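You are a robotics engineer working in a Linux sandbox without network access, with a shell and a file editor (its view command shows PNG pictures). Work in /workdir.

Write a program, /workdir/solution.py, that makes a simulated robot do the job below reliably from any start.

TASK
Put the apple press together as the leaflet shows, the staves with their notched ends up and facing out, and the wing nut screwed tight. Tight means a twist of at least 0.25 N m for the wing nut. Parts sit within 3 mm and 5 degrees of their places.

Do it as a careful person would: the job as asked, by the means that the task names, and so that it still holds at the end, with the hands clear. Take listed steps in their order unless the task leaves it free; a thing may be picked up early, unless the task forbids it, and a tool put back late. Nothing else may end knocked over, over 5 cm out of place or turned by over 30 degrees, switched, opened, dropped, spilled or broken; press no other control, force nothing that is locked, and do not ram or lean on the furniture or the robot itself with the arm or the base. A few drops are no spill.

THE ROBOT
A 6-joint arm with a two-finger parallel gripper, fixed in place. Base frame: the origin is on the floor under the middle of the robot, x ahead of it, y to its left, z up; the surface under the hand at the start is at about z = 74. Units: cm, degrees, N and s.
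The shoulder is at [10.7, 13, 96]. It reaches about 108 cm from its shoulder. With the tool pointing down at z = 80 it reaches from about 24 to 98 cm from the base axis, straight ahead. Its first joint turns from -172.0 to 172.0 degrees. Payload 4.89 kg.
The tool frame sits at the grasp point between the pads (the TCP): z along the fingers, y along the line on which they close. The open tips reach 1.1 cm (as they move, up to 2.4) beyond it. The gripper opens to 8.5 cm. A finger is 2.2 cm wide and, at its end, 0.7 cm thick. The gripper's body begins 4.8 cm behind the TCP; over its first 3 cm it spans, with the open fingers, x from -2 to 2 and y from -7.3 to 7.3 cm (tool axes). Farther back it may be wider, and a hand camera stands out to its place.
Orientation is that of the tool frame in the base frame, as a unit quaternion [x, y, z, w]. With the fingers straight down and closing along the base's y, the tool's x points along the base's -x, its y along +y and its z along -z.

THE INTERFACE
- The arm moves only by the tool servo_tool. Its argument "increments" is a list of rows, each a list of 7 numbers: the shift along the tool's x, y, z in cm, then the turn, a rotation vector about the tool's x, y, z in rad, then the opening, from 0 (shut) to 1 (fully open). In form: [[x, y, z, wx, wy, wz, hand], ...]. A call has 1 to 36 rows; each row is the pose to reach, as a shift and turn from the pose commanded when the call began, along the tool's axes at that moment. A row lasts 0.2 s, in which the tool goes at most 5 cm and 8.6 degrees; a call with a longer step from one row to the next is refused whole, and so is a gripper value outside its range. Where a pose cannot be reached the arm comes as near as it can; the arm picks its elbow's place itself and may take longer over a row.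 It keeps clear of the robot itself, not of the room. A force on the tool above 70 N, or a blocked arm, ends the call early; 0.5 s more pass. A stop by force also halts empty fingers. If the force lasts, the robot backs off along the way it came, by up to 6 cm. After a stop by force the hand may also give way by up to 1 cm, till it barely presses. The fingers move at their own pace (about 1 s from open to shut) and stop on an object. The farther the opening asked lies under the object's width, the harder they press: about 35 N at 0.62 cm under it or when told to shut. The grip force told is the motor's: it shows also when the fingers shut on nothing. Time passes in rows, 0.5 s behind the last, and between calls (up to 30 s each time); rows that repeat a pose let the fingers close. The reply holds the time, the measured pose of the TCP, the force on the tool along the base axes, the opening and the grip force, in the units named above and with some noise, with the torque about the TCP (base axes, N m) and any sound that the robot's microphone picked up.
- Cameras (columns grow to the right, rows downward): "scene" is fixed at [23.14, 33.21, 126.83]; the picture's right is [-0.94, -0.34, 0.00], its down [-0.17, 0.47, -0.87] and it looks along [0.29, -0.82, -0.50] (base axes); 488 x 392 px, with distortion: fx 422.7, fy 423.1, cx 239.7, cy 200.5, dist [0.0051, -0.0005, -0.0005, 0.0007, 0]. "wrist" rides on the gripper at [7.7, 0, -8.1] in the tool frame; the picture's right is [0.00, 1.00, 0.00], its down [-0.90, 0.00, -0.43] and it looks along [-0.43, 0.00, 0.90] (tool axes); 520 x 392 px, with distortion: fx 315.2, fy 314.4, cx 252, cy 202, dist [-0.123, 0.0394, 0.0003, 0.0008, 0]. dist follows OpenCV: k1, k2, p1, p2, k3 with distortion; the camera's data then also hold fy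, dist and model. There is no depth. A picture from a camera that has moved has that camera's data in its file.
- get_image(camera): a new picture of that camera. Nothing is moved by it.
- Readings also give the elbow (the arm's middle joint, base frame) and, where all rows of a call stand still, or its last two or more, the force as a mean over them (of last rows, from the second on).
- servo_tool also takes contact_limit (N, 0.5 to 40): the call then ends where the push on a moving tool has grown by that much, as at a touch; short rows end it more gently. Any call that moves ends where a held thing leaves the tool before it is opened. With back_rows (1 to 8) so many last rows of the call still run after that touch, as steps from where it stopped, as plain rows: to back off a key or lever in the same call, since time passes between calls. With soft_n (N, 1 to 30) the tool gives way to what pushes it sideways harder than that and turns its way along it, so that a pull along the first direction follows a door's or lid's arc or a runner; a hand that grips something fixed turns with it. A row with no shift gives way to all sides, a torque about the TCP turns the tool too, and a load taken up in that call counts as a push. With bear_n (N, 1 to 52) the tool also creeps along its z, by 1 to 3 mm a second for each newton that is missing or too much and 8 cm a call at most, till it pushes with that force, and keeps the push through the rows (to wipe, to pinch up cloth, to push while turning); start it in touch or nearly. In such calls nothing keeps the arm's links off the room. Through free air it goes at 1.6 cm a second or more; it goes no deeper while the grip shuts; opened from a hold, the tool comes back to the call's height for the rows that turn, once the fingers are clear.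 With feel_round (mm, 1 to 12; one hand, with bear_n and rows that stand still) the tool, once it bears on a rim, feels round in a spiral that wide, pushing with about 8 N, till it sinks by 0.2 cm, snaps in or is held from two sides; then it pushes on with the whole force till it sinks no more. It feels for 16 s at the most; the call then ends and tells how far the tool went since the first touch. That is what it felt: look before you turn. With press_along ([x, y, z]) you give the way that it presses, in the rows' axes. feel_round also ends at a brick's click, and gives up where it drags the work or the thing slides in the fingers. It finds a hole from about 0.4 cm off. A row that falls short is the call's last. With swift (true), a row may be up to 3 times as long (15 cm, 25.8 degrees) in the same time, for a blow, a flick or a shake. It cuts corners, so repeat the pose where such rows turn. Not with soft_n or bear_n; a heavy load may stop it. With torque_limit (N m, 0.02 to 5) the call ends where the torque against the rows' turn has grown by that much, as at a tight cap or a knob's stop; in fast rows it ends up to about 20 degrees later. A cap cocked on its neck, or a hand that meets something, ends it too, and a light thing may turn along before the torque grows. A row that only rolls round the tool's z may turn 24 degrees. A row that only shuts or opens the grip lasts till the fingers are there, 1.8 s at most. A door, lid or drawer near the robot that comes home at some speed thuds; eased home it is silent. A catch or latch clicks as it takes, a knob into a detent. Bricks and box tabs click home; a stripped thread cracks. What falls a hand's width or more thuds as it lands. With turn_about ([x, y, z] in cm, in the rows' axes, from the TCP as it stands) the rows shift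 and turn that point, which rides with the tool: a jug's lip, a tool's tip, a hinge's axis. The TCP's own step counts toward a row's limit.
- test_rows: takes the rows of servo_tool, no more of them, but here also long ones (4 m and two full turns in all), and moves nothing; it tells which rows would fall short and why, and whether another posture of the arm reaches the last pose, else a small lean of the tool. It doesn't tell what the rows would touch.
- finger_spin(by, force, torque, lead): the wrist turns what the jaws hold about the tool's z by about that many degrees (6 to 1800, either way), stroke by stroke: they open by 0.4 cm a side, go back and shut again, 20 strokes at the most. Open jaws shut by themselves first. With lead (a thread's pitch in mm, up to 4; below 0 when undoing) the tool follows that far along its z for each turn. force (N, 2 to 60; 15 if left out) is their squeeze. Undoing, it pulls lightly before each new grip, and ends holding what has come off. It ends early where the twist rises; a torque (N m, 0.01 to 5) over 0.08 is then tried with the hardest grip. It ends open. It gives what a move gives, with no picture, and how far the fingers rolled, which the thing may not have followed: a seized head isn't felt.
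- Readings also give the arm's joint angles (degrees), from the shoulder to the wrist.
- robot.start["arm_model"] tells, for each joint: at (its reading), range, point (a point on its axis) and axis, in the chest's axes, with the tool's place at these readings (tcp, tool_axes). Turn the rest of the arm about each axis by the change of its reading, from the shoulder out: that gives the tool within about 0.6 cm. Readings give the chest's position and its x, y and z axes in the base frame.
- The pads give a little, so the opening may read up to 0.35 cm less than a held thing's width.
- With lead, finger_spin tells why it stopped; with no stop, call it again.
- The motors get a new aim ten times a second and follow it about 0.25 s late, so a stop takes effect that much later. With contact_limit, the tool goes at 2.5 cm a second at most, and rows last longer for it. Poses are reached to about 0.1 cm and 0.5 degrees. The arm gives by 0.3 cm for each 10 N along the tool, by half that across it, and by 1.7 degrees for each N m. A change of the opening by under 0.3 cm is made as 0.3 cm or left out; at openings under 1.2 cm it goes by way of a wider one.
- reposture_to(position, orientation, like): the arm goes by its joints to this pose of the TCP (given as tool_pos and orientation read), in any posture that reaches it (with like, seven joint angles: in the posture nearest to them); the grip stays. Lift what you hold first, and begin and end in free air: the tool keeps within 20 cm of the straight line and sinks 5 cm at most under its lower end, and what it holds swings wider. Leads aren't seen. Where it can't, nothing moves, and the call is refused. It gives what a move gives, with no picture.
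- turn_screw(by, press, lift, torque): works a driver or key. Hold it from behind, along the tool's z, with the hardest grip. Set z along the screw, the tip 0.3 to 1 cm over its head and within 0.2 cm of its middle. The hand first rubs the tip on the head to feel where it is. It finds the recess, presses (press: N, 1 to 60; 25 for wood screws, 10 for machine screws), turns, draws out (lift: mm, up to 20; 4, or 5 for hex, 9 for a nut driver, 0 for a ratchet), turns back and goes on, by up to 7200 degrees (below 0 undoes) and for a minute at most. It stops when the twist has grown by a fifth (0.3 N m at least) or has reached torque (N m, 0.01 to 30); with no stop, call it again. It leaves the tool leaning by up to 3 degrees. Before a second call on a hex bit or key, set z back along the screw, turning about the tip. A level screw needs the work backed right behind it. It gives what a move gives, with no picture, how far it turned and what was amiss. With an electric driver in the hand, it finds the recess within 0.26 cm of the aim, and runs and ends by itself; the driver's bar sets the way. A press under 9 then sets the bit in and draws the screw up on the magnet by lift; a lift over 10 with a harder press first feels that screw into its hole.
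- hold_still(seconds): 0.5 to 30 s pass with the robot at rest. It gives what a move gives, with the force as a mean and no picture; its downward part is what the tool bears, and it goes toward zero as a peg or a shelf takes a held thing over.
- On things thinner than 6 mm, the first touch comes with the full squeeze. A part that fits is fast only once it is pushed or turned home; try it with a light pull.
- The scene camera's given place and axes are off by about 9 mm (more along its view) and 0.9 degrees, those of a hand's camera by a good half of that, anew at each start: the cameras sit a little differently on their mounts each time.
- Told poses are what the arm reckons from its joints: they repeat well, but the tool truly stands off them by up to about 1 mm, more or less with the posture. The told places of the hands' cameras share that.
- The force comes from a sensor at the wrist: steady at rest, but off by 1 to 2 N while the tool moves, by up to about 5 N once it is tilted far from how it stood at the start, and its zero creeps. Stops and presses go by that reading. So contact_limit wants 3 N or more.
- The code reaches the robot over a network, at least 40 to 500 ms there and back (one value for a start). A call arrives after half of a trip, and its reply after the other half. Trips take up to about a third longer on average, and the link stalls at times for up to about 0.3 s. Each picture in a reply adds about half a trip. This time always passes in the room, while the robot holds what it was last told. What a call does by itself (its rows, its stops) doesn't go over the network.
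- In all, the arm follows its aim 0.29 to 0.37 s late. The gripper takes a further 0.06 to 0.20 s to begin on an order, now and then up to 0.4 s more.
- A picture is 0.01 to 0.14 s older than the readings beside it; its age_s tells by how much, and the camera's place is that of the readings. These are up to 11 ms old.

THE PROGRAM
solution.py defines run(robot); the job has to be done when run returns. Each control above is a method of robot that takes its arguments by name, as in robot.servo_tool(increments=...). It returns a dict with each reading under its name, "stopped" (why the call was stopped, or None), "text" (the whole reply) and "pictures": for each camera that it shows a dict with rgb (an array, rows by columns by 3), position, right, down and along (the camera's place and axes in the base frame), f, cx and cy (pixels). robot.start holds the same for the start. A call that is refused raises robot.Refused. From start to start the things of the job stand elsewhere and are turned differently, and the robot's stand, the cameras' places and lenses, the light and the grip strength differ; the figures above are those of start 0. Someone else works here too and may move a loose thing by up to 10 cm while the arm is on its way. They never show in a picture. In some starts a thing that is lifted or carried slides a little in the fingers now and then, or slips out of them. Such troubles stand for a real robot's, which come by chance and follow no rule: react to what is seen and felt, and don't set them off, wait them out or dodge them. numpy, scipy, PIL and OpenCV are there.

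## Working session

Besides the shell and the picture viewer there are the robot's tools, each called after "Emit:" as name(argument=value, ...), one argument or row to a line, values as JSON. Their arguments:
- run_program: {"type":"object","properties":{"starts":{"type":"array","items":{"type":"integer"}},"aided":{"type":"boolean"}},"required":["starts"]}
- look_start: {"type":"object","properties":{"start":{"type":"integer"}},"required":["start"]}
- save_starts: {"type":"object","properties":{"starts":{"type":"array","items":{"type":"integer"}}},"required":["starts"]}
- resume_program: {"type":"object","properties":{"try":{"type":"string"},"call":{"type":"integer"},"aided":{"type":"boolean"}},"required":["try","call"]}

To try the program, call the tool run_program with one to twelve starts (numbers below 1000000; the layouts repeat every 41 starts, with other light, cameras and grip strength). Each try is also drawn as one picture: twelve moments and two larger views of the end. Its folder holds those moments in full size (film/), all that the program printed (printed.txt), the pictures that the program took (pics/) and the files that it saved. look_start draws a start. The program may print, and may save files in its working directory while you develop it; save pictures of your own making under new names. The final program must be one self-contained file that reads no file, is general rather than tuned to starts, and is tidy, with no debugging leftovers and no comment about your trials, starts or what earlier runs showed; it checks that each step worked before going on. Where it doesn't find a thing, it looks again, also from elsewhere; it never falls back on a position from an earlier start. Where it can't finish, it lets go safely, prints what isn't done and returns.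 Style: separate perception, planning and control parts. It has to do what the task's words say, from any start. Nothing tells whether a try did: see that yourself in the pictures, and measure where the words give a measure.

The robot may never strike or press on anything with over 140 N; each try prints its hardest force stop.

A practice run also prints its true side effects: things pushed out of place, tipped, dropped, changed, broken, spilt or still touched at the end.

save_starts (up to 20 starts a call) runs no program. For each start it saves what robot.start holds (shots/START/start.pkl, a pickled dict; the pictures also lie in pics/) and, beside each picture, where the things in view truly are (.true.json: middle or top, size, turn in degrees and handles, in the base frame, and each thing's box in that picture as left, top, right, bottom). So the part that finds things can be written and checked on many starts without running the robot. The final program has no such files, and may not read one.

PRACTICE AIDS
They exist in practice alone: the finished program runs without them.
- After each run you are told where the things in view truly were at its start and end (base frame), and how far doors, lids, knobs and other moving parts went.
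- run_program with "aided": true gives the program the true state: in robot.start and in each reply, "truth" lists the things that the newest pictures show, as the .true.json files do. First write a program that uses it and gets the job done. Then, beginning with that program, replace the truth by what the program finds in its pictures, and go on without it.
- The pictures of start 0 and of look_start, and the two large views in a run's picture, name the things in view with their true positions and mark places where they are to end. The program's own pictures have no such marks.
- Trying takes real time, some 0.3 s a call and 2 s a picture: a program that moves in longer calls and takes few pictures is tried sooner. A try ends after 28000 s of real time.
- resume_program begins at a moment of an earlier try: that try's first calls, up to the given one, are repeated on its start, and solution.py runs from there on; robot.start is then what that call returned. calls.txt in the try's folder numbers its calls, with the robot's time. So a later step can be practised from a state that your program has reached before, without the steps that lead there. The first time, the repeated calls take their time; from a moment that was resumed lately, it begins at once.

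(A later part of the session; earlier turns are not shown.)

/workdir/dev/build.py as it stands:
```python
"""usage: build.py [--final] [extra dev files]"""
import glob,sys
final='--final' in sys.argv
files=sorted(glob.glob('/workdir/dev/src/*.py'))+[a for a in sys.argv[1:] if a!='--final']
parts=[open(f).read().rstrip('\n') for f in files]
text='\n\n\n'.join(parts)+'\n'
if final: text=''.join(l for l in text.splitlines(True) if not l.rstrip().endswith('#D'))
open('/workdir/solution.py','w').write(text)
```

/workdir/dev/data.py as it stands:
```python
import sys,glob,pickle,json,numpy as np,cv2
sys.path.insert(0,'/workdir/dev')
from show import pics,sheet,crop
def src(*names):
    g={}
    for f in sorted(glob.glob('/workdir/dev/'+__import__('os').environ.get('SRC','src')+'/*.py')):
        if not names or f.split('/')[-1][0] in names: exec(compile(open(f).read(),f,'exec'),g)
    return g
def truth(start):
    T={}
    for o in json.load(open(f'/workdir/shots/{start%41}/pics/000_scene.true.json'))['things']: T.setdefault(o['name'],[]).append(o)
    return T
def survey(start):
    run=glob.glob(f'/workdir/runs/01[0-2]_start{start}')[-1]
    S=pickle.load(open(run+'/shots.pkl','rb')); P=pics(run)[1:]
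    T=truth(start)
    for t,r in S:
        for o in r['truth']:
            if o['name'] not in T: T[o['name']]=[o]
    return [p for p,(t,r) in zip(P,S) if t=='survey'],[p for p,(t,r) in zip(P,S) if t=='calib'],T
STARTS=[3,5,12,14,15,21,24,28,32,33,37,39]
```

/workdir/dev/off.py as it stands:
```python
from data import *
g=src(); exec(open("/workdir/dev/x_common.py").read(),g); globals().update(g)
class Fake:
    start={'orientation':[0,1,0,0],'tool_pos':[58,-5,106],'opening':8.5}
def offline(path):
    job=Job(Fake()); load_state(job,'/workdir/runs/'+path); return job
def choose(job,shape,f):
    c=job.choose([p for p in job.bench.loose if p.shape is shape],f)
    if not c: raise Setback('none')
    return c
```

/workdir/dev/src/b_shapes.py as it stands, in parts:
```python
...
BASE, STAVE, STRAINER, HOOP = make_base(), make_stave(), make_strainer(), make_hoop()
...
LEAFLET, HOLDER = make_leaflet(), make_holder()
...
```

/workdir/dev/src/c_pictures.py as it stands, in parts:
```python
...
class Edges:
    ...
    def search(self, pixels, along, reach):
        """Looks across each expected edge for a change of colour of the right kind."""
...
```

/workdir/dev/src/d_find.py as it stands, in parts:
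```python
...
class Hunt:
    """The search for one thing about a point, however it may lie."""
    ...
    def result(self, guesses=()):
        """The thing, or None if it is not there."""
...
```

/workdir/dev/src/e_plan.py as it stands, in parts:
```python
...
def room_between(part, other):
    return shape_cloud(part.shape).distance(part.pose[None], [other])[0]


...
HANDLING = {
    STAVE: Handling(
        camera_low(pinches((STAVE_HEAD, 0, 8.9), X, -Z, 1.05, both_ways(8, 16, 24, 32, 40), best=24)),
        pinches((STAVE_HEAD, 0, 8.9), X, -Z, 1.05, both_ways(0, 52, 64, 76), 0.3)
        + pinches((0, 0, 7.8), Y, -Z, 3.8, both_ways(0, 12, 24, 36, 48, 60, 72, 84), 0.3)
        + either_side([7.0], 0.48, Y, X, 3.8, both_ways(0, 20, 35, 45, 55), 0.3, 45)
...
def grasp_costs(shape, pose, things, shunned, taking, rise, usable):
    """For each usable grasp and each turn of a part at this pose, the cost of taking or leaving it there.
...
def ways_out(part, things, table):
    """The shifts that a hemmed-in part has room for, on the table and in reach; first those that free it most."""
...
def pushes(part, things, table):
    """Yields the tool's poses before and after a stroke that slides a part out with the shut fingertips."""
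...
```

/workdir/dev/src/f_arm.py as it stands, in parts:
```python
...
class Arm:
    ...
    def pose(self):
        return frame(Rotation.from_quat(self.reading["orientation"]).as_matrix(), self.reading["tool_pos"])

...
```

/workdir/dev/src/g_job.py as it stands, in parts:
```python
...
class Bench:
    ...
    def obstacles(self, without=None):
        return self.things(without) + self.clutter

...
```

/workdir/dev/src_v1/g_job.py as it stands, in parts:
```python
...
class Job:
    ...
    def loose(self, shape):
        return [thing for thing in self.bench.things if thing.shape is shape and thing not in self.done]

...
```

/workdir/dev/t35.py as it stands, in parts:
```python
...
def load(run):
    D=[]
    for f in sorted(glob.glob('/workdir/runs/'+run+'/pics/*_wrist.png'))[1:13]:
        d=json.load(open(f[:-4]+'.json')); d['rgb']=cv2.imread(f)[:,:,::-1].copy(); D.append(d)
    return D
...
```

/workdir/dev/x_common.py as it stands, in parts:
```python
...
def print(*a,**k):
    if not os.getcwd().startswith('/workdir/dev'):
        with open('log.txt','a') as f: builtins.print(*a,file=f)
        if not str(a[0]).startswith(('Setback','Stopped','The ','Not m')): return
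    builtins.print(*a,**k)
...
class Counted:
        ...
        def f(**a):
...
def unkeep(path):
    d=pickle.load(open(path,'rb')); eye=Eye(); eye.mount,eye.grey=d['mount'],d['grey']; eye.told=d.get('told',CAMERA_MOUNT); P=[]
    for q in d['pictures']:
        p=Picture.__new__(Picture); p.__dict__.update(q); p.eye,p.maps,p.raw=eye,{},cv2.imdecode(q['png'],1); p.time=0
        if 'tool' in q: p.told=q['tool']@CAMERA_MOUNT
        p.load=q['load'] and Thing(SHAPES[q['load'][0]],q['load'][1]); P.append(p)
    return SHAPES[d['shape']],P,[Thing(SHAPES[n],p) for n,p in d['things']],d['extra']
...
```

```bash
cd /workdir/dev; cat go.sh; cat > t88.py <<'E'
"""hunt regression: t88.py OUT"""
import time,sys,io,contextlib,re
from off import *
L=[]
for d in sorted(glob.glob('/workdir/runs/0[6-8]*_start*')):
    h=sorted(glob.glob(d+'/hunt_*.pkl'))
    L+=h[:1]+h[2:3]
L=L[::max(1,len(L)//56)][:60]
out={}
for n in L:
    try: shape,P,things,point=unkeep(n)
    except Exception as e: continue
    t0=time.time()
    with contextlib.redirect_stdout(io.StringIO()) as f: r=Hunt(shape,P,things,point,[]).result([])
    m=re.search(r'hunt .*? (\d\.\d\d) ',f.getvalue())
    out[n]=(shape.name,float(m[1]) if m else 0,r and r.middle,time.time()-t0); pickle.dump(out,open(sys.argv[1],'wb'))
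E
(python3 t88.py /tmp/new.pkl; SRC=src_v10 python3 t88.py /tmp/old.pkl) > /tmp/t88.log 2>&1 &
./go.sh 083_start8008/state_132.pkl '{"until":9}' | tail -3
```

```text
#!/bin/bash
# go.sh RESUME_PATH|- 'RATE dict'
cd /workdir/dev
if [ "$1" = "-" ]; then R=None; else R="'/workdir/runs/$1'"; fi
sed -i "s|^RESUME=.*|RESUME=$R|" x_common.py; sed -i '$ d' x_common.py; echo "RATE=$2" >> x_common.py
python3 build.py x_common.py; python3 -c "import ast;ast.parse(open('/workdir/solution.py').read())"; tail -2 x_common.py | cut -c1-80
    if rng.random()<RATE.get(a.load.shape.name,RATE['*']): FUSE[:]=int(rng.integ
RATE={"until":9}
```

Emit:
resume_program(
  try="083_start8008",
  call=132,
  aided=true,
)

```text
start 8008: the program ran to its end; ended at 274 s after 18 calls; force stops 0; side effects: none; picture: runs/084_start8008/film.png
truly, at the start (base frame, cm): press base middle [44.7, -62.6, 84.0], turned -53.0 degrees; oak stave middle [74.0, -26.0, 79.5], turned -108.0 degrees; oak stave middle [50.7, -36.7, 79.5], turned -162.0 degrees; oak stave middle [82.0, -44.0, 79.5], turned -110.0 degrees; oak stave middle [26.4, -58.0, 79.5], turned 20.0 degrees; oak stave middle [61.6, -30.4, 79.5], turned 163.0 degrees; oak stave middle [48.8, -44.3, 79.5], turned -145.0 degrees; oak stave middle [78.1, -52.9, 79.5], turned 50.0 degrees; oak stave middle [53.2, -27.1, 79.5], turned 130.0 degrees; steel strainer middle [36.8, -83.6, 75.2], turned 8.0 degrees; iron hoop middle [14.6, -70.7, 74.9], turned 125.0 degrees; beech follower middle [23.1, -90.9, 78.6], turned 67.0 degrees; pressing block middle [39.3, -44.6, 75.2], turned -138.0 degrees; brass collar middle [38.6, -35.3, 74.6], turned 108.0 degrees; wing nut middle [62.7, -20.7, 75.2], turned 28.0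 degrees; stave holder middle [62.2, -45.2, 75.3], turned -135.0 degrees
truly, at the end (base frame, cm): press base middle [44.7, -62.6, 84.0], turned -53.0 degrees; oak stave middle [41.9, -57.0, 82.5], turned -142.0 degrees; oak stave middle [50.6, -36.6, 79.5], turned -158.0 degrees; oak stave middle [40.8, -65.6, 82.5], turned -53.0 degrees; oak stave middle [50.5, -58.2, 82.5], turned 128.0 degrees; oak stave middle [61.6, -30.4, 79.5], turned 163.0 degrees; oak stave middle [53.9, -38.6, 74.7], turned 115.0 degrees; oak stave middle [78.1, -52.9, 79.5], turned 50.0 degrees; oak stave middle [53.2, -27.1, 79.5], turned 130.0 degrees; steel strainer middle [45.6, -61.8, 78.2], turned 68.0 degrees; iron hoop middle [14.6, -70.7, 74.9], turned 125.0 degrees; beech follower middle [23.1, -90.9, 78.6], turned 67.0 degrees; pressing block middle [39.3, -44.6, 75.2], turned -138.0 degrees; brass collar middle [38.6, -35.3, 74.6], turned 108.0 degrees; wing nut middle [62.7, -20.7, 75.2], turned 28.0 degrees
Stopped: '*'
Traceback (most recent call last):
  File "solution.py", line 2514, in run
    stage()
    ~~~~~^^
  File "solution.py", line 2487, in assemble
    if not self.mount(shape):
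           ~~~~~~~~~~^^^^^^^
  File "solution.py", line 2466, in mount
    self.advance(shape, attempt < 3)
    ~~~~~~~~~~~~^^^^^^^^^^^^^^^^^^^^
  File "solution.py", line 2447, in advance
    self.take(*choice)
    ~~~~~~~~~^^^^^^^^^
  File "solution.py", line 2231, in take
    sabotage(self, "lift")  #D
    ~~~~~~~~^^^^^^^^^^^^^^
  File "solution.py", line 2627, in sabotage
    if rng.random()<RATE.get(a.load.shape.name,RATE['*']): FUSE[:]=int(rng.integers(*RATE['rows'])),a.load.width,a.load.shape.name; DROPS[k]=DROPS.get(k,0)+1
                                               ~~~~^^^^^
KeyError: '*'
Setback: the stave slipped out of the fingers
Not mounted: stave, stave, stave, stave, stave, hoop, follower, block, collar, wing nut.
```

```bash
cd /workdir/dev; sed -n '/^def sabotage/,/^def /p' x_common.py | head -12 | cut -c1-200; ./go.sh 083_start8008/state_132.pkl '{"until":9,"*":0}' | tail -1; grep -A1 slipped ../runs/084_start8008/log.txt | cut -c1-200
```

```text
def sabotage(job,when):
    a=job.arm; k=len(job.bench.mounted)
    if when!='lift' or not RATE or DROPS.get(k,0)>=RATE.get('most',1): return
    rng=np.random.default_rng([int(abs(a.robot.start['tool_pos'][0])*1000),int(a.reading['t']*10)])
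    if rng.random()<RATE.get(a.load.shape.name,RATE['*']): FUSE[:]=int(rng.integers(*RATE['rows'])),a.load.width,a.load.shape.name; DROPS[k]=DROPS.get(k,0)+1
RATE={"until":9}
RATE={"until":9,"*":0}
Setback: the stave slipped out of the fingers
    support strainer 1.00 of 178
```

Emit:
resume_program(
  try="083_start8008",
  call=132,
  aided=true,
)

```text
start 8008: the program ran to its end; ended at 477 s after 145 calls; force stops 0; side effects: none; picture: runs/085_start8008/film.png
truly, at the start (base frame, cm): press base middle [44.7, -62.6, 84.0], turned -53.0 degrees; oak stave middle [74.0, -26.0, 79.5], turned -108.0 degrees; oak stave middle [50.7, -36.7, 79.5], turned -162.0 degrees; oak stave middle [82.0, -44.0, 79.5], turned -110.0 degrees; oak stave middle [26.4, -58.0, 79.5], turned 20.0 degrees; oak stave middle [61.6, -30.4, 79.5], turned 163.0 degrees; oak stave middle [48.8, -44.3, 79.5], turned -145.0 degrees; oak stave middle [78.1, -52.9, 79.5], turned 50.0 degrees; oak stave middle [53.2, -27.1, 79.5], turned 130.0 degrees; steel strainer middle [36.8, -83.6, 75.2], turned 8.0 degrees; iron hoop middle [14.6, -70.7, 74.9], turned 125.0 degrees; beech follower middle [23.1, -90.9, 78.6], turned 67.0 degrees; pressing block middle [39.3, -44.6, 75.2], turned -138.0 degrees; brass collar middle [38.6, -35.3, 74.6], turned 108.0 degrees; wing nut middle [62.7, -20.7, 75.2], turned 28.0 degrees; stave holder middle [62.2, -45.2, 75.3], turned -135.0 degrees
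truly, at the end (base frame, cm): press base middle [44.7, -62.6, 84.0], turned -53.0 degrees; oak stave middle [41.9, -57.0, 82.5], turned -142.0 degrees; oak stave middle [39.6, -61.0, 82.5], turned -98.0 degrees; oak stave middle [40.8, -65.6, 82.5], turned -53.0 degrees; oak stave middle [50.5, -58.2, 82.5], turned 128.0 degrees; oak stave middle [46.4, -55.8, 82.5], turned 172.0 degrees; oak stave middle [49.3, -66.7, 82.5], turned 37.0 degrees; oak stave middle [51.7, -62.7, 82.5], turned 82.0 degrees; oak stave middle [44.8, -67.9, 82.5], turned -7.0 degrees; steel strainer middle [45.6, -61.8, 78.2], turned 68.0 degrees; iron hoop middle [14.6, -70.7, 74.9], turned 125.0 degrees; beech follower middle [23.1, -90.9, 78.6], turned 67.0 degrees; pressing block middle [39.3, -44.6, 75.2], turned -138.0 degrees; brass collar middle [38.6, -35.3, 74.6], turned 108.0 degrees; wing nut middle [62.7, -20.7, 75.2], turned 28.0 degrees
Not mounted: hoop, follower, block, collar, wing nut.
```

```bash
cd /workdir/dev; ./go.sh 083_start8008/state_431.pkl '{"until":10,"*":0}' | tail -1
```

```text
RATE={"until":10,"*":0}
```

Emit:
resume_program(
  try="083_start8008",
  call=431,
  aided=true,
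)

```text
start 8008: the program ran to its end; ended at 1168 s after 136 calls; force stops 0; side effects: none; picture: runs/086_start8008/film.png
truly, at the start (base frame, cm): press base middle [44.7, -62.6, 84.0], turned -53.0 degrees; oak stave middle [74.0, -26.0, 79.5], turned -108.0 degrees; oak stave middle [50.7, -36.7, 79.5], turned -162.0 degrees; oak stave middle [82.0, -44.0, 79.5], turned -110.0 degrees; oak stave middle [26.4, -58.0, 79.5], turned 20.0 degrees; oak stave middle [61.6, -30.4, 79.5], turned 163.0 degrees; oak stave middle [48.8, -44.3, 79.5], turned -145.0 degrees; oak stave middle [78.1, -52.9, 79.5], turned 50.0 degrees; oak stave middle [53.2, -27.1, 79.5], turned 130.0 degrees; steel strainer middle [36.8, -83.6, 75.2], turned 8.0 degrees; iron hoop middle [14.6, -70.7, 74.9], turned 125.0 degrees; beech follower middle [23.1, -90.9, 78.6], turned 67.0 degrees; pressing block middle [39.3, -44.6, 75.2], turned -138.0 degrees; brass collar middle [38.6, -35.3, 74.6], turned 108.0 degrees; wing nut middle [62.7, -20.7, 75.2], turned 28.0 degrees; stave holder middle [62.2, -45.2, 75.3], turned -135.0 degrees
truly, at the end (base frame, cm): press base middle [44.7, -62.6, 84.0], turned -53.0 degrees; oak stave middle [41.9, -57.0, 82.5], turned -142.0 degrees; oak stave middle [44.8, -67.9, 82.5], turned -8.0 degrees; oak stave middle [40.8, -65.6, 82.5], turned -53.0 degrees; oak stave middle [50.5, -58.2, 82.5], turned 128.0 degrees; oak stave middle [61.6, -30.4, 79.5], turned 163.0 degrees; oak stave middle [54.1, -49.1, 78.4], turned -176.0 degrees; oak stave middle [51.7, -62.7, 82.5], turned 82.0 degrees; oak stave middle [53.2, -27.1, 79.5], turned 130.0 degrees; steel strainer middle [45.6, -61.8, 78.2], turned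 68.0 degrees; iron hoop middle [45.6, -61.8, 86.5], turned -52.0 degrees; beech follower middle [23.1, -90.9, 78.6], turned 67.0 degrees; pressing block middle [39.3, -44.6, 75.2], turned -138.0 degrees; brass collar middle [38.6, -35.3, 74.6], turned 108.0 degrees; wing nut middle [62.7, -20.7, 75.2], turned 28.0 degrees; stave holder middle [62.2, -45.2, 75.3], turned -135.0 degrees
Setback: the stave is nowhere to be seen
The stave is not seen in its place.
The stave is not seen in its place.
The stave is not seen in its place.
Not mounted: follower, block, collar, wing nut.
```

```bash
cd /workdir/dev; cat > t89.py <<'E'
from off import *
import io,contextlib
R='083_start8008'
job=offline(R+'/state_431.pkl'); b=job.bench
for n in ('hunt_0367_7.pkl','hunt_0929_38.pkl'):
    shape,P,things,point=unkeep('/workdir/runs/'+R+'/'+n); job=offline(R+'/state_431.pkl'); b=job.bench
    for k in range(2):
        r=Hunt(shape,P,things,point,[]).result([]); things=things+[r]; b.loose.append(r)
    for step in range(8):
        parts=[p for p in b.loose if p.shape is STAVE]
        if not parts: break
        job.shunned=[]
        c=job.choose(parts,True)
        if not c: print('NONE',[next(pushes(p,b.obstacles(p),b.table),None) is not None for p in parts]); break
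        part,move=c; part.pose=move.target
        if move.final: b.loose.remove(part); b.mounted.append(part)
E
python3 t89.py; cat /tmp/t88.log; ls -la /tmp/new.pkl /tmp/old.pkl; pgrep -f t88.py
```

```text
  hunt stave 1.07 [ 57.48 -36.64  74.7 ] down [-1.  0. -0.]  0.79 0.91 0.07
  hunt stave 1.03 [ 53.92 -43.15  74.86] down [0.99 0.16 0.  ] free 0.85 0.90 -0.04
NOTE cut off stave
stave [ 57.48 -36.64  74.7 ] cost 16.2 False lean 35
NOTE cut off stave
stave [ 73.  -30.   79.5] cost 1.7 True lean 24
NOTE cut off stave
NONE [True]
  hunt stave 1.03 [ 55.64 -38.56  74.7 ] down [ 1. -0. -0.]  0.82 0.57 0.07
  hunt stave 0.54 [ 54.34 -45.32  76.24] down [-0.16 -0.99  0.06] free 0.43 0.55 0.03
NOTE cut off stave
stave [ 54.34 -45.32  76.24] cost 18.5 False lean 28
stave [ 31.  -78.   79.5] cost 1.7 True lean 24
stave [ 55.64 -38.56  74.7 ] cost 6.6 False lean 45
stave [ 73.  -30.   79.5] cost 1.7 True lean 24
-rw-r--r-- 1 agent agent 7407 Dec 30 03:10 /tmp/new.pkl
-rw-r--r-- 1 agent agent 7407 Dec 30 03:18 /tmp/old.pkl
```

```bash
cd /workdir/dev; python3 - <<'E'
import pickle,numpy as np
N,O=pickle.load(open('/tmp/new.pkl','rb')),pickle.load(open('/tmp/old.pkl','rb'))
same=0
for k in N:
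    n,o=N[k],O[k]
    d=np.linalg.norm(n[2]-o[2]) if n[2] is not None and o[2] is not None else (0 if n[2] is None and o[2] is None else 99)
    if abs(n[1]-o[1])>0.025 or d>0.3: print(k[14:],n[0],o[1],n[1],o[2] if o[2] is None else o[2].round(1),n[2] if n[2] is None else n[2].round(1))
    else: same+=1
print(same,len(N),np.mean([v[3] for v in O.values()]),np.mean([v[3] for v in N.values()]))
E
```

```text
062_start492027/hunt_0170_2.pkl stave 0.7 1.19 [81.4 28.3 74.7] [86.8 27.7 74.7]
062_start9/hunt_0249_4.pkl stave 1.11 1.14 [46.1 60.3 74.7] [48.9 67.  74.7]
58 60 7.822192215919495 8.910289132595063
```

```bash
cd /workdir/dev; cp -r src src_v11; ./go.sh - '{"*":0.12,"stave":0.2,"rows":(1,22),"most":1}' | tail -1
```

```text
RATE={"*":0.12,"stave":0.2,"rows":(1,22),"most":1}
```

Emit:
run_program(
  starts=[8008,3003,12,19,27,36],
  aided=true,
)

```text
start 8008: the program ran to its end; ended at 1010 s after 574 calls; force stops 0; side effects: none; picture: runs/087_start8008/film.png
truly, at the start (base frame, cm): press base middle [44.7, -62.6, 84.0], turned -53.0 degrees; oak stave middle [74.0, -26.0, 79.5], turned -108.0 degrees; oak stave middle [50.7, -36.7, 79.5], turned -162.0 degrees; oak stave middle [82.0, -44.0, 79.5], turned -110.0 degrees; oak stave middle [26.4, -58.0, 79.5], turned 20.0 degrees; oak stave middle [61.6, -30.4, 79.5], turned 163.0 degrees; oak stave middle [48.8, -44.3, 79.5], turned -145.0 degrees; oak stave middle [78.1, -52.9, 79.5], turned 50.0 degrees; oak stave middle [53.2, -27.1, 79.5], turned 130.0 degrees; steel strainer middle [36.8, -83.6, 75.2], turned 8.0 degrees; iron hoop middle [14.6, -70.7, 74.9], turned 125.0 degrees; beech follower middle [23.1, -90.9, 78.6], turned 67.0 degrees; pressing block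 middle [39.3, -44.6, 75.2], turned -138.0 degrees; brass collar middle [38.6, -35.3, 74.6], turned 108.0 degrees; wing nut middle [62.7, -20.7, 75.2], turned 28.0 degrees; stave holder middle [62.2, -45.2, 75.3], turned -135.0 degrees
truly, at the end (base frame, cm): press base middle [44.7, -62.6, 84.0], turned -53.0 degrees; oak stave middle [46.4, -55.8, 82.5], turned 172.0 degrees; oak stave middle [44.8, -67.9, 82.5], turned -8.0 degrees; oak stave middle [39.6, -61.1, 82.5], turned -98.0 degrees; oak stave middle [51.7, -62.7, 82.5], turned 83.0 degrees; oak stave middle [50.4, -58.2, 82.5], turned 127.0 degrees; oak stave middle [42.0, -57.0, 82.5], turned -143.0 degrees; oak stave middle [49.3, -66.7, 82.5], turned 37.0 degrees; oak stave middle [40.8, -65.6, 82.5], turned -53.0 degrees; iron hoop middle [45.6, -61.8, 86.5], turned -52.0 degrees; beech follower middle [45.5, -61.9, 84.0], turned -28.0 degrees; pressing block middle [45.6, -61.8, 89.8], turned 128.0 degrees; brass collar middle [45.6, -61.8, 91.6], turned -62.0 degrees; wing nut middle [45.6, -61.9, 93.9], turned 89.0 degrees
Setback: the strainer is not where it was
Setback: the stave slipped out of the fingers
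Setback: SABOTAGE
Setback: the stave is not where it was
The press is put together; its wing nut is tight at 0.48 N m.

start 3003: the program ran to its end; ended at 1136 s after 605 calls; force stops 0; side effects: none; picture: runs/087_start3003/film.png
truly, at the start (base frame, cm): press base middle [22.6, -79.9, 84.0], turned -89.0 degrees; oak stave middle [55.6, -55.1, 79.5], turned 87.0 degrees; oak stave middle [64.1, -79.8, 79.5], turned -80.0 degrees; oak stave middle [43.9, -53.7, 79.5], turned -40.0 degrees; oak stave middle [56.3, -68.1, 79.5], turned -23.0 degrees; oak stave middle [35.6, -74.1, 79.5], turned -88.0 degrees; oak stave middle [49.9, -53.9, 79.5], turned 83.0 degrees; oak stave middle [57.2, -86.7, 79.5], turned -65.0 degrees; oak stave middle [44.6, -84.6, 79.5], turned 101.0 degrees; steel strainer middle [3.7, -81.1, 75.2], turned -83.0 degrees; iron hoop middle [-4.6, -58.0, 74.9], turned -93.0 degrees; beech follower middle [-12.1, -90.5, 78.6], turned 51.0 degrees; pressing block middle [33.4, -56.5, 75.2], turned -20.0 degrees; brass collar middle [45.4, -60.8, 74.6], turned -20.0 degrees; wing nut middle [63.0, -61.2, 75.2], turned -58.0 degrees
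truly, at the end (base frame, cm): press base middle [22.6, -79.9, 84.0], turned -89.0 degrees; oak stave middle [28.1, -84.1, 82.5], turned 46.0 degrees; oak stave middle [23.6, -73.8, 82.5], turned -179.0 degrees; oak stave middle [19.5, -84.2, 82.5], turned -45.0 degrees; oak stave middle [19.4, -75.6, 82.5], turned -135.0 degrees; oak stave middle [28.0, -75.5, 82.5], turned 135.0 degrees; oak stave middle [17.6, -79.9, 82.5], turned -90.0 degrees; oak stave middle [23.8, -85.9, 82.5], turned 0.0 degrees; oak stave middle [29.8, -79.8, 82.5], turned 91.0 degrees; iron hoop middle [23.7, -79.9, 86.5], turned 91.0 degrees; beech follower middle [23.7, -79.8, 84.0], turned 165.0 degrees; pressing block middle [23.7, -79.9, 89.8], turned 91.0 degrees; brass collar middle [23.7, -79.9, 91.6], turned -127.0 degrees; wing nut middle [23.7, -79.9, 93.9], turned 145.0 degrees; leaflet middle [20.8, -104.7, 87.3], turned 169.0 degrees
Setback: the strainer slipped out of the fingers
Setback: the strainer slipped out of the fingers
Setback: the stave slipped out of the fingers
Setback: the stave slipped out of the fingers
Setback: the collar slipped out of the fingers
The press is put together; its wing nut is tight at 0.53 N m.

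start 12: the program ran to its end; ended at 1089 s after 579 calls; force stops 0; side effects: none; picture: runs/087_start12/film.png
truly, at the start (base frame, cm): press base middle [79.6, -18.5, 84.0], turned -19.0 degrees; oak stave middle [74.5, 17.9, 79.5], turned 132.0 degrees; oak stave middle [68.9, 0.6, 79.5], turned -45.0 degrees; oak stave middle [57.1, -12.9, 79.5], turned 0.0 degrees; oak stave middle [93.5, 11.0, 79.5], turned 18.0 degrees; oak stave middle [58.3, 18.3, 79.5], turned 118.0 degrees; oak stave middle [83.0, 20.9, 79.5], turned 15.0 degrees; oak stave middle [73.4, 5.8, 79.5], turned -146.0 degrees; oak stave middle [56.6, 8.6, 79.5], turned -9.0 degrees; steel strainer middle [59.8, -24.9, 75.2], turned -86.0 degrees; iron hoop middle [68.1, -55.6, 74.9], turned -33.0 degrees; beech follower middle [100.8, -50.9, 78.6], turned -148.0 degrees; pressing block middle [59.0, -5.9, 75.2], turned 9.0 degrees; brass collar middle [66.9, 8.3, 74.6], turned 5.0 degrees; wing nut middle [71.5, 28.8, 75.2], turned -52.0 degrees; stave holder middle [81.0, 7.0, 75.3], turned -90.0 degrees
truly, at the end (base frame, cm): press base middle [79.6, -18.5, 84.0], turned -19.0 degrees; oak stave middle [77.4, -12.0, 82.5], turned -154.0 degrees; oak stave middle [85.8, -19.5, 82.5], turned 71.0 degrees; oak stave middle [82.0, -11.7, 82.5], turned 161.0 degrees; oak stave middle [74.5, -20.1, 82.5], turned -64.0 degrees; oak stave middle [85.5, -14.8, 82.5], turned 116.0 degrees; oak stave middle [94.1, -9.9, 74.7], turned 114.0 degrees; oak stave middle [82.7, -22.9, 82.5], turned 26.0 degrees; oak stave middle [74.3, -15.4, 82.5], turned -110.0 degrees; steel strainer middle [80.0, -17.5, 78.2], turned -169.0 degrees; iron hoop middle [68.1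, -55.6, 74.9], turned -33.0 degrees; beech follower middle [100.8, -50.9, 78.6], turned -148.0 degrees; pressing block middle [59.0, -5.9, 75.2], turned 9.0 degrees; brass collar middle [66.9, 8.3, 74.6], turned 5.0 degrees; wing nut middle [71.5, 28.8, 75.2], turned -52.0 degrees
Setback: the stave slipped out of the fingers
Setback: found no way to move the stave
Setback: found no way to move the stave
Setback: found no way to move the stave
Setback: found no way to move the stave
Setback: found no way to move the stave
Setback: found no way to move the stave
Setback: found no way to move the stave
Setback: found no way to move the stave
Setback: found no way to move the stave
Setback: found no way to move the stave
Setback: found no way to move the stave
Setback: found no way to move the stave
Setback: found no way to move the stave
Setback: found no way to move the stave
Setback: found no way to move the stave
Setback: found no way to move the stave
Setback: found no way to move the stave
Setback: found no way to move the stave
Setback: found no way to move the stave
Stopped: the stave could not be mounted
Traceback (most recent call last):
  File "solution.py", line 2514, in run
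    stage()
    ~~~~~^^
  File "solution.py", line 2488, in assemble
    raise Setback(f"the {shape.name} could not be mounted")
<run_path>.Setback: the stave could not be mounted
Not mounted: stave, hoop, follower, block, collar, wing nut.

start 19: the program ran to its end; ended at 1395 s after 641 calls; force stops 0; side effects: none; picture: runs/087_start19/film.png
truly, at the start (base frame, cm): press base middle [55.3, -30.0, 84.0], turned -90.0 degrees; oak stave middle [46.0, 5.6, 79.5], turned -30.0 degrees; oak stave middle [81.1, -7.7, 79.5], turned -48.0 degrees; oak stave middle [71.2, -23.8, 79.5], turned -22.0 degrees; oak stave middle [56.4, 13.0, 79.5], turned -24.0 degrees; oak stave middle [39.6, 1.9, 79.5], turned -79.0 degrees; oak stave middle [77.6, 2.6, 79.5], turned -51.0 degrees; oak stave middle [70.6, -17.7, 79.5], turned -118.0 degrees; oak stave middle [57.0, -17.2, 79.5], turned 35.0 degrees; steel strainer middle [61.5, -47.7, 75.2], turned 79.0 degrees; iron hoop middle [41.2, -55.1, 74.9], turned 85.0 degrees; beech follower middle [66.0, -68.4, 78.6], turned 10.0 degrees; pressing block middle [39.8, -17.9, 75.2], turned -105.0 degrees; brass collar middle [49.0, -4.1, 74.6], turned -96.0 degrees; wing nut middle [48.3, -13.2, 75.2], turned 15.0 degrees; stave holder middle [61.0, -3.0, 75.3], turned -90.0 degrees
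truly, at the end (base frame, cm): press base middle [55.3, -30.0, 84.0], turned -90.0 degrees; oak stave middle [60.8, -25.7, 82.5], turned 135.0 degrees; oak stave middle [52.2, -25.7, 82.5], turned -136.0 degrees; oak stave middle [52.2, -34.3, 82.5], turned -45.0 degrees; oak stave middle [60.8, -34.3, 82.5], turned 45.0 degrees; oak stave middle [50.4, -30.0, 82.5], turned -90.0 degrees; oak stave middle [62.6, -30.0, 82.5], turned 90.0 degrees; oak stave middle [56.5, -23.9, 82.5], turned 180.0 degrees; oak stave middle [56.5, -36.1, 82.5], turned 0.0 degrees; iron hoop middle [56.6, -30.0, 86.5], turned 90.0 degrees; beech follower middle [56.6, -30.1, 84.0], turned 122.0 degrees; pressing block middle [56.5, -30.0, 89.8], turned 90.0 degrees; brass collar middle [56.5, -30.1, 91.6], turned 126.0 degrees; wing nut middle [56.5, -30.0, 93.9], turned 5.0 degrees
Setback: the strainer slipped out of the fingers
Setback: the stave slipped out of the fingers
Setback: the collar slipped out of the fingers
Setback: the wing nut slipped out of the fingers
Setback: the wing nut slipped out of the fingers
The press is put together; its wing nut is tight at 0.44 N m.

start 27: the program ran to its end; ended at 1197 s after 550 calls; force stops 0; side effects: none; picture: runs/087_start27/film.png
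truly, at the start (base frame, cm): press base middle [63.2, -13.8, 84.0], turned -86.0 degrees; oak stave middle [87.5, 5.4, 79.5], turned -36.0 degrees; oak stave middle [62.3, 14.4, 79.5], turned -2.0 degrees; oak stave middle [85.6, 22.2, 79.5], turned -2.0 degrees; oak stave middle [90.1, 29.5, 79.5], turned 169.0 degrees; oak stave middle [69.9, 26.6, 79.5], turned 3.0 degrees; oak stave middle [93.3, 10.9, 79.5], turned 21.0 degrees; oak stave middle [64.3, 21.2, 79.5], turned 98.0 degrees; oak stave middle [79.5, -6.7, 79.5], turned -63.0 degrees; steel strainer middle [84.4, -29.6, 75.2], turned -92.0 degrees; iron hoop middle [58.8, -50.2, 74.9], turned -114.0 degrees; beech follower middle [85.3, -47.9, 78.6], turned -21.0 degrees; pressing block middle [56.3, 7.5, 75.2], turned -154.0 degrees; brass collar middle [59.4, 28.2, 74.6], turned -179.0 degrees; wing nut middle [67.0, 3.0, 75.2], turned 85.0 degrees; stave holder middle [76.0, 12.0, 75.3], turned -90.0 degrees
truly, at the end (base frame, cm): press base middle [63.2, -13.8, 84.0], turned -86.0 degrees; oak stave middle [70.4, -13.3, 82.5], turned 93.0 degrees; oak stave middle [63.9, -7.6, 82.5], turned -177.0 degrees; oak stave middle [64.7, -19.8, 82.5], turned 3.0 degrees; oak stave middle [59.8, -9.7, 82.5], turned -131.0 degrees; oak stave middle [60.3, -18.2, 82.5], turned -42.0 degrees; oak stave middle [68.9, -17.7, 82.5], turned 48.0 degrees; oak stave middle [58.3, -14.0, 82.5], turned -87.0 degrees; oak stave middle [68.3, -9.1, 82.5], turned 139.0 degrees; steel strainer middle [64.3, -13.7, 78.2], turned -26.0 degrees; iron hoop middle [64.4, -13.7, 86.5], turned -86.0 degrees; beech follower middle [64.4, -13.6, 84.0], turned 129.0 degrees; pressing block middle [64.4, -13.7, 89.8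], turned 94.0 degrees; brass collar middle [64.3, -13.6, 91.6], turned 101.0 degrees; wing nut middle [64.3, -13.7, 93.9], turned -152.0 degrees
Setback: the stave slipped out of the fingers
Setback: the stave slipped out of the fingers
Setback: the follower is not where it was
The press is put together; its wing nut is tight at 0.51 N m.

start 36: the program ran to its end; ended at 1029 s after 549 calls; force stops 0; side effects: none; picture: runs/087_start36/film.png
truly, at the start (base frame, cm): press base middle [38.7, -60.4, 84.0], turned 43.0 degrees; oak stave middle [20.7, -48.6, 79.5], turned -51.0 degrees; oak stave middle [24.9, -53.3, 79.5], turned -165.0 degrees; oak stave middle [75.0, -43.2, 79.5], turned 161.0 degrees; oak stave middle [61.9, -61.0, 79.5], turned 167.0 degrees; oak stave middle [41.9, -41.3, 79.5], turned -179.0 degrees; oak stave middle [69.6, -54.8, 79.5], turned -148.0 degrees; oak stave middle [72.2, -37.1, 79.5], turned 36.0 degrees; oak stave middle [34.7, -42.9, 79.5], turned -130.0 degrees; steel strainer middle [30.2, -80.5, 75.2], turned 8.0 degrees; iron hoop middle [-1.6, -86.6, 74.9], turned -81.0 degrees; beech follower middle [18.8, -95.1, 78.6], turned 149.0 degrees; pressing block middle [50.3, -34.0, 75.2], turned 166.0 degrees; brass collar middle [51.4, -21.7, 74.6], turned 172.0 degrees; wing nut middle [71.7, -28.5, 75.2], turned -121.0 degrees; stave holder middle [55.2, -45.2, 75.3], turned -135.0 degrees
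truly, at the end (base frame, cm): press base middle [38.7, -60.4, 84.0], turned 43.0 degrees; oak stave middle [42.3, -55.4, 82.5], turned 133.0 degrees; oak stave middle [31.8, -59.4, 82.5], turned -92.0 degrees; oak stave middle [38.1, -53.5, 82.5], turned 178.0 degrees; oak stave middle [37.7, -65.6, 82.5], turned -2.0 degrees; oak stave middle [33.8, -55.1, 82.5], turned -137.0 degrees; oak stave middle [44.0, -59.8, 82.5], turned 88.0 degrees; oak stave middle [33.4, -63.7, 82.5], turned -48.0 degrees; oak stave middle [42.0, -64.0, 82.5], turned 42.0 degrees; steel strainer middle [38.0, -59.6, 78.2], turned -167.0 degrees; iron hoop middle [38.0, -59.6, 86.5], turned -138.0 degrees; beech follower middle [37.9, -59.6, 84.0], turned -57.0 degrees; pressing block middle [37.9, -59.7, 89.8], turned 43.0 degrees; brass collar middle [37.9, -59.6, 91.6], turned 125.0 degrees; wing nut middle [37.9, -59.6, 93.9], turned 127.0 degrees
Setback: the stave slipped out of the fingers
Setback: the stave slipped out of the fingers
Setback: the follower is not where it was
Setback: the collar slipped out of the fingers
The press is put together; its wing nut is tight at 0.51 N m.
```

```bash
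cd /workdir; grep -n "slipped" -B8 -A14 runs/087_start12/log.txt | grep -v support | cut -c1-200 | head -40; ls runs/087_start12/*.pkl | xargs -n1 basename | tr '\n' ' '
```

```text
58-   seat 0 short 0.03 err [ 0. -0.]
60-STATE 130 t 225.8
61-stave [82.99 20.86 79.5 ] cost 0.5 True lean 40
62-  confirm 0.95 [-0.11 -0.01 -0.   -0.   -0.    0.91]
63-  confirm 0.92 [ 0.05  0.01 -0.    0.   -0.    0.66]
64-   shut t 241.4  [-0.5, -0.4, 0.1] 0.99 
65-SABOTAGE stave [ 82.68 -20.   111.68]
66:Setback: the stave slipped out of the fingers
67-   at [ 82.68 -20.   111.68] t 249.1 SABOTAGE [-0.2, -0.3, -0.5] 0.0 
68-  base again [ 79.93 -17.45] -109.3572614639039
72-  hunt stave 1.16 [ 94.45 -13.77  74.7 ] down [-1.  0. -0.]  0.95 0.58 0.07
73-  hunt stave 1.11 [ 94.5  -13.75  74.7 ] down [-1.  0. -0.]  0.86 0.74 0.07
75-  found stave off 0.11
76-NOTE cut off stave
77-stave [73.31  5.83 79.5 ] cost 0.7 True lean 32
78-  confirm 0.62 [ 0.02  0.03 -0.   -0.    0.    0.62]
79-  confirm 0.63 [ 0.01  0.01 -0.    0.    0.   -0.08]
80-   shut t 336.6  [0.2, 0.7, 1.2] 0.99 
held_0097_1.pkl held_0140_2.pkl held_0176_3.pkl held_0214_4.pkl held_0347_7.pkl held_0383_8.pkl held_0431_9.pkl held_0471_10.pkl hunt_0271_5.pkl hunt_0302_6.pkl hunt_0523_11.pkl hunt_0551_12.pkl state_108.pkl state_130.pkl state_193.pkl state_215.pkl state_243.pkl state_267.pkl state_37.pkl state_59.pkl state_83.pkl 
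```

View /workdir/runs/087_start12/film.png

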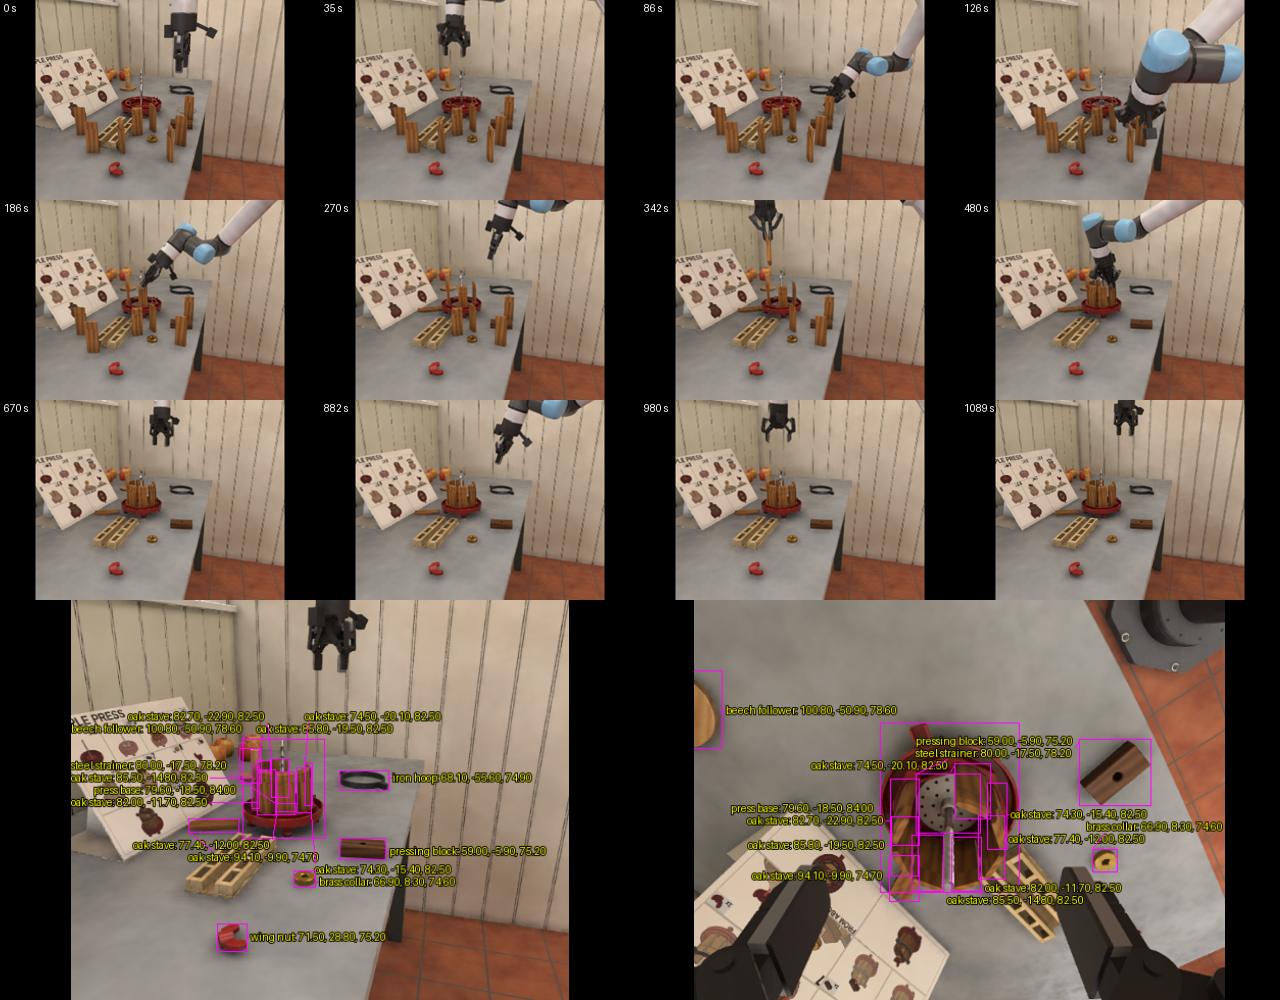

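```bash
cd /workdir/dev; grep -n "nudge" -B4 -A10 ../runs/087_start12/log.txt | grep -v support | cut -c1-250 | head -30; cat > t90.py <<'E'
from off import *
R='087_start12'
job=offline(R+'/state_267.pkl'); b=job.bench
part=[p for p in b.loose if p.shape is STAVE][0]
def tell(part):
    print(part.middle,part.pose[:3,2],[(o.shape.name,round(room_between(part,o),1)) for o in b.things(part) if room_between(part,o)<4])
    every=np.ones(len(HANDLING[STAVE].grasps),bool)
    for name,th in (('all',b.obstacles(part)),('things',b.things(part)),('noleaf',[t for t in b.things(part) if t.shape is not LEAFLET]),('base',[b.base]+b.scenery),('none',[])):
        W=ways_out(part,th,b.table); c=grasp_costs(STAVE,part.pose,th,(),True,2.5,every)
        print(name,'%.1f'%c.min(),len(W),[(e-s)[:2,3].round(1) for s,e in itertools.islice(pushes(part,th,b.table),4)])
    print([w[:2].round(1) for w in ways_out(part,b.obstacles(part),b.table)])
tell(part)
shape,P,things,point=unkeep('/workdir/runs/'+R+'/hunt_0551_12.pkl')
b.loose.remove(part); part=Hunt(shape,P,things,point,[]).result([]); b.loose.append(part); tell(part)
pickle.dump(part.pose,open('/tmp/p12.pkl','wb'))
E
python3 t90.py
```

```text
134-   seat 0 short 0.00 err [-0.   -0.01]
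136-STATE 267 t 483.3
137-NOTE cut off stave
138:NOTE nudge stave [ 94.5  -13.75  74.7 ] [0. 6. 0.] [ 0.07  0.25 -0.97]
139-   pushed [ 0.02 -0.01 -0.01 -0.18 -0.02 -0.06] t 499.8  [0.6, -0.1, 0.4] 0.0 
140-  hunt stave 1.18 [94.01 -9.95 74.7 ] down [ 1. -0.  0.]  0.90 0.91 0.07
141-  hunt stave 1.12 [93.99 -9.91 74.7 ] down [-1.  0. -0.]  0.83 0.95 0.07
143-  found stave off 0.11
144-NOTE cut off stave
145-Setback: found no way to move the stave
146-   at [87.51 -9.25 93.49] t 572.2  [0.1, 0.5, 0.9] 0.0 
147-  base again [ 79.93 -17.45] -109.35555775266079
[ 94.5  -13.75  74.7 ] [ 0.83  0.56 -0.  ] [('base', np.float64(0.7)), ('stave', np.float64(2.5)), ('stave', np.float64(2.6)), ('leaflet', np.float64(0.5))]
all inf 9 [array([0., 6.]), array([-1.6,  5.8]), array([-3. ,  5.2]), array([0., 6.])]
things inf 9 [array([0., 6.]), array([-1.6,  5.8]), array([-3. ,  5.2]), array([0., 6.])]
noleaf inf 12 [array([ 1.6, -5.8]), array([1.6, 5.8]), array([0., 6.]), array([-1.6,  5.8])]
base inf 9 [array([-5.5,  9.5]), array([0., 6.]), array([-1.6, -5.8]), array([-3. , -5.2])]
none 0.1 29 [array([3. , 5.2]), array([1.6, 5.8]), array([0., 6.]), array([-1.6,  5.8])]
[array([-2.6,  9.7]), array([ 0., 10.]), array([-5. ,  8.7]), array([-2.6, -9.7]), array([0., 5.]), array([-1.3, -4.8]), array([-2.5, -4.3]), array([-1.3,  4.8]), array([-2.5,  4.3])]
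  hunt stave 1.12 [93.99 -9.91 74.7 ] down [-1.  0. -0.]  0.83 0.95 0.07
[93.99 -9.91 74.7 ] [ 0.92  0.4  -0.  ] [('base', np.float64(0.9)), ('stave', np.float64(3.6)), ('stave', np.float64(3.7)), ('leaflet', np.float64(1.1))]
all inf 5 []
things inf 5 []
noleaf inf 13 [array([ 4.2, -4.2]), array([ 3. , -5.2]), array([ 1.6, -5.8]), array([ 4.2, -4.2])]
base inf 5 [array([ 0., 11.]), array([0., 6.])]
none 0.1 34 [array([5.2, 3. ]), array([4.2, 4.2]), array([3. , 5.2]), array([1.6, 5.8])]
[array([ 0., 10.]), array([-1.3,  4.8]), array([-3.5,  3.5]), array([0., 5.]), array([-2.5,  4.3])]
```

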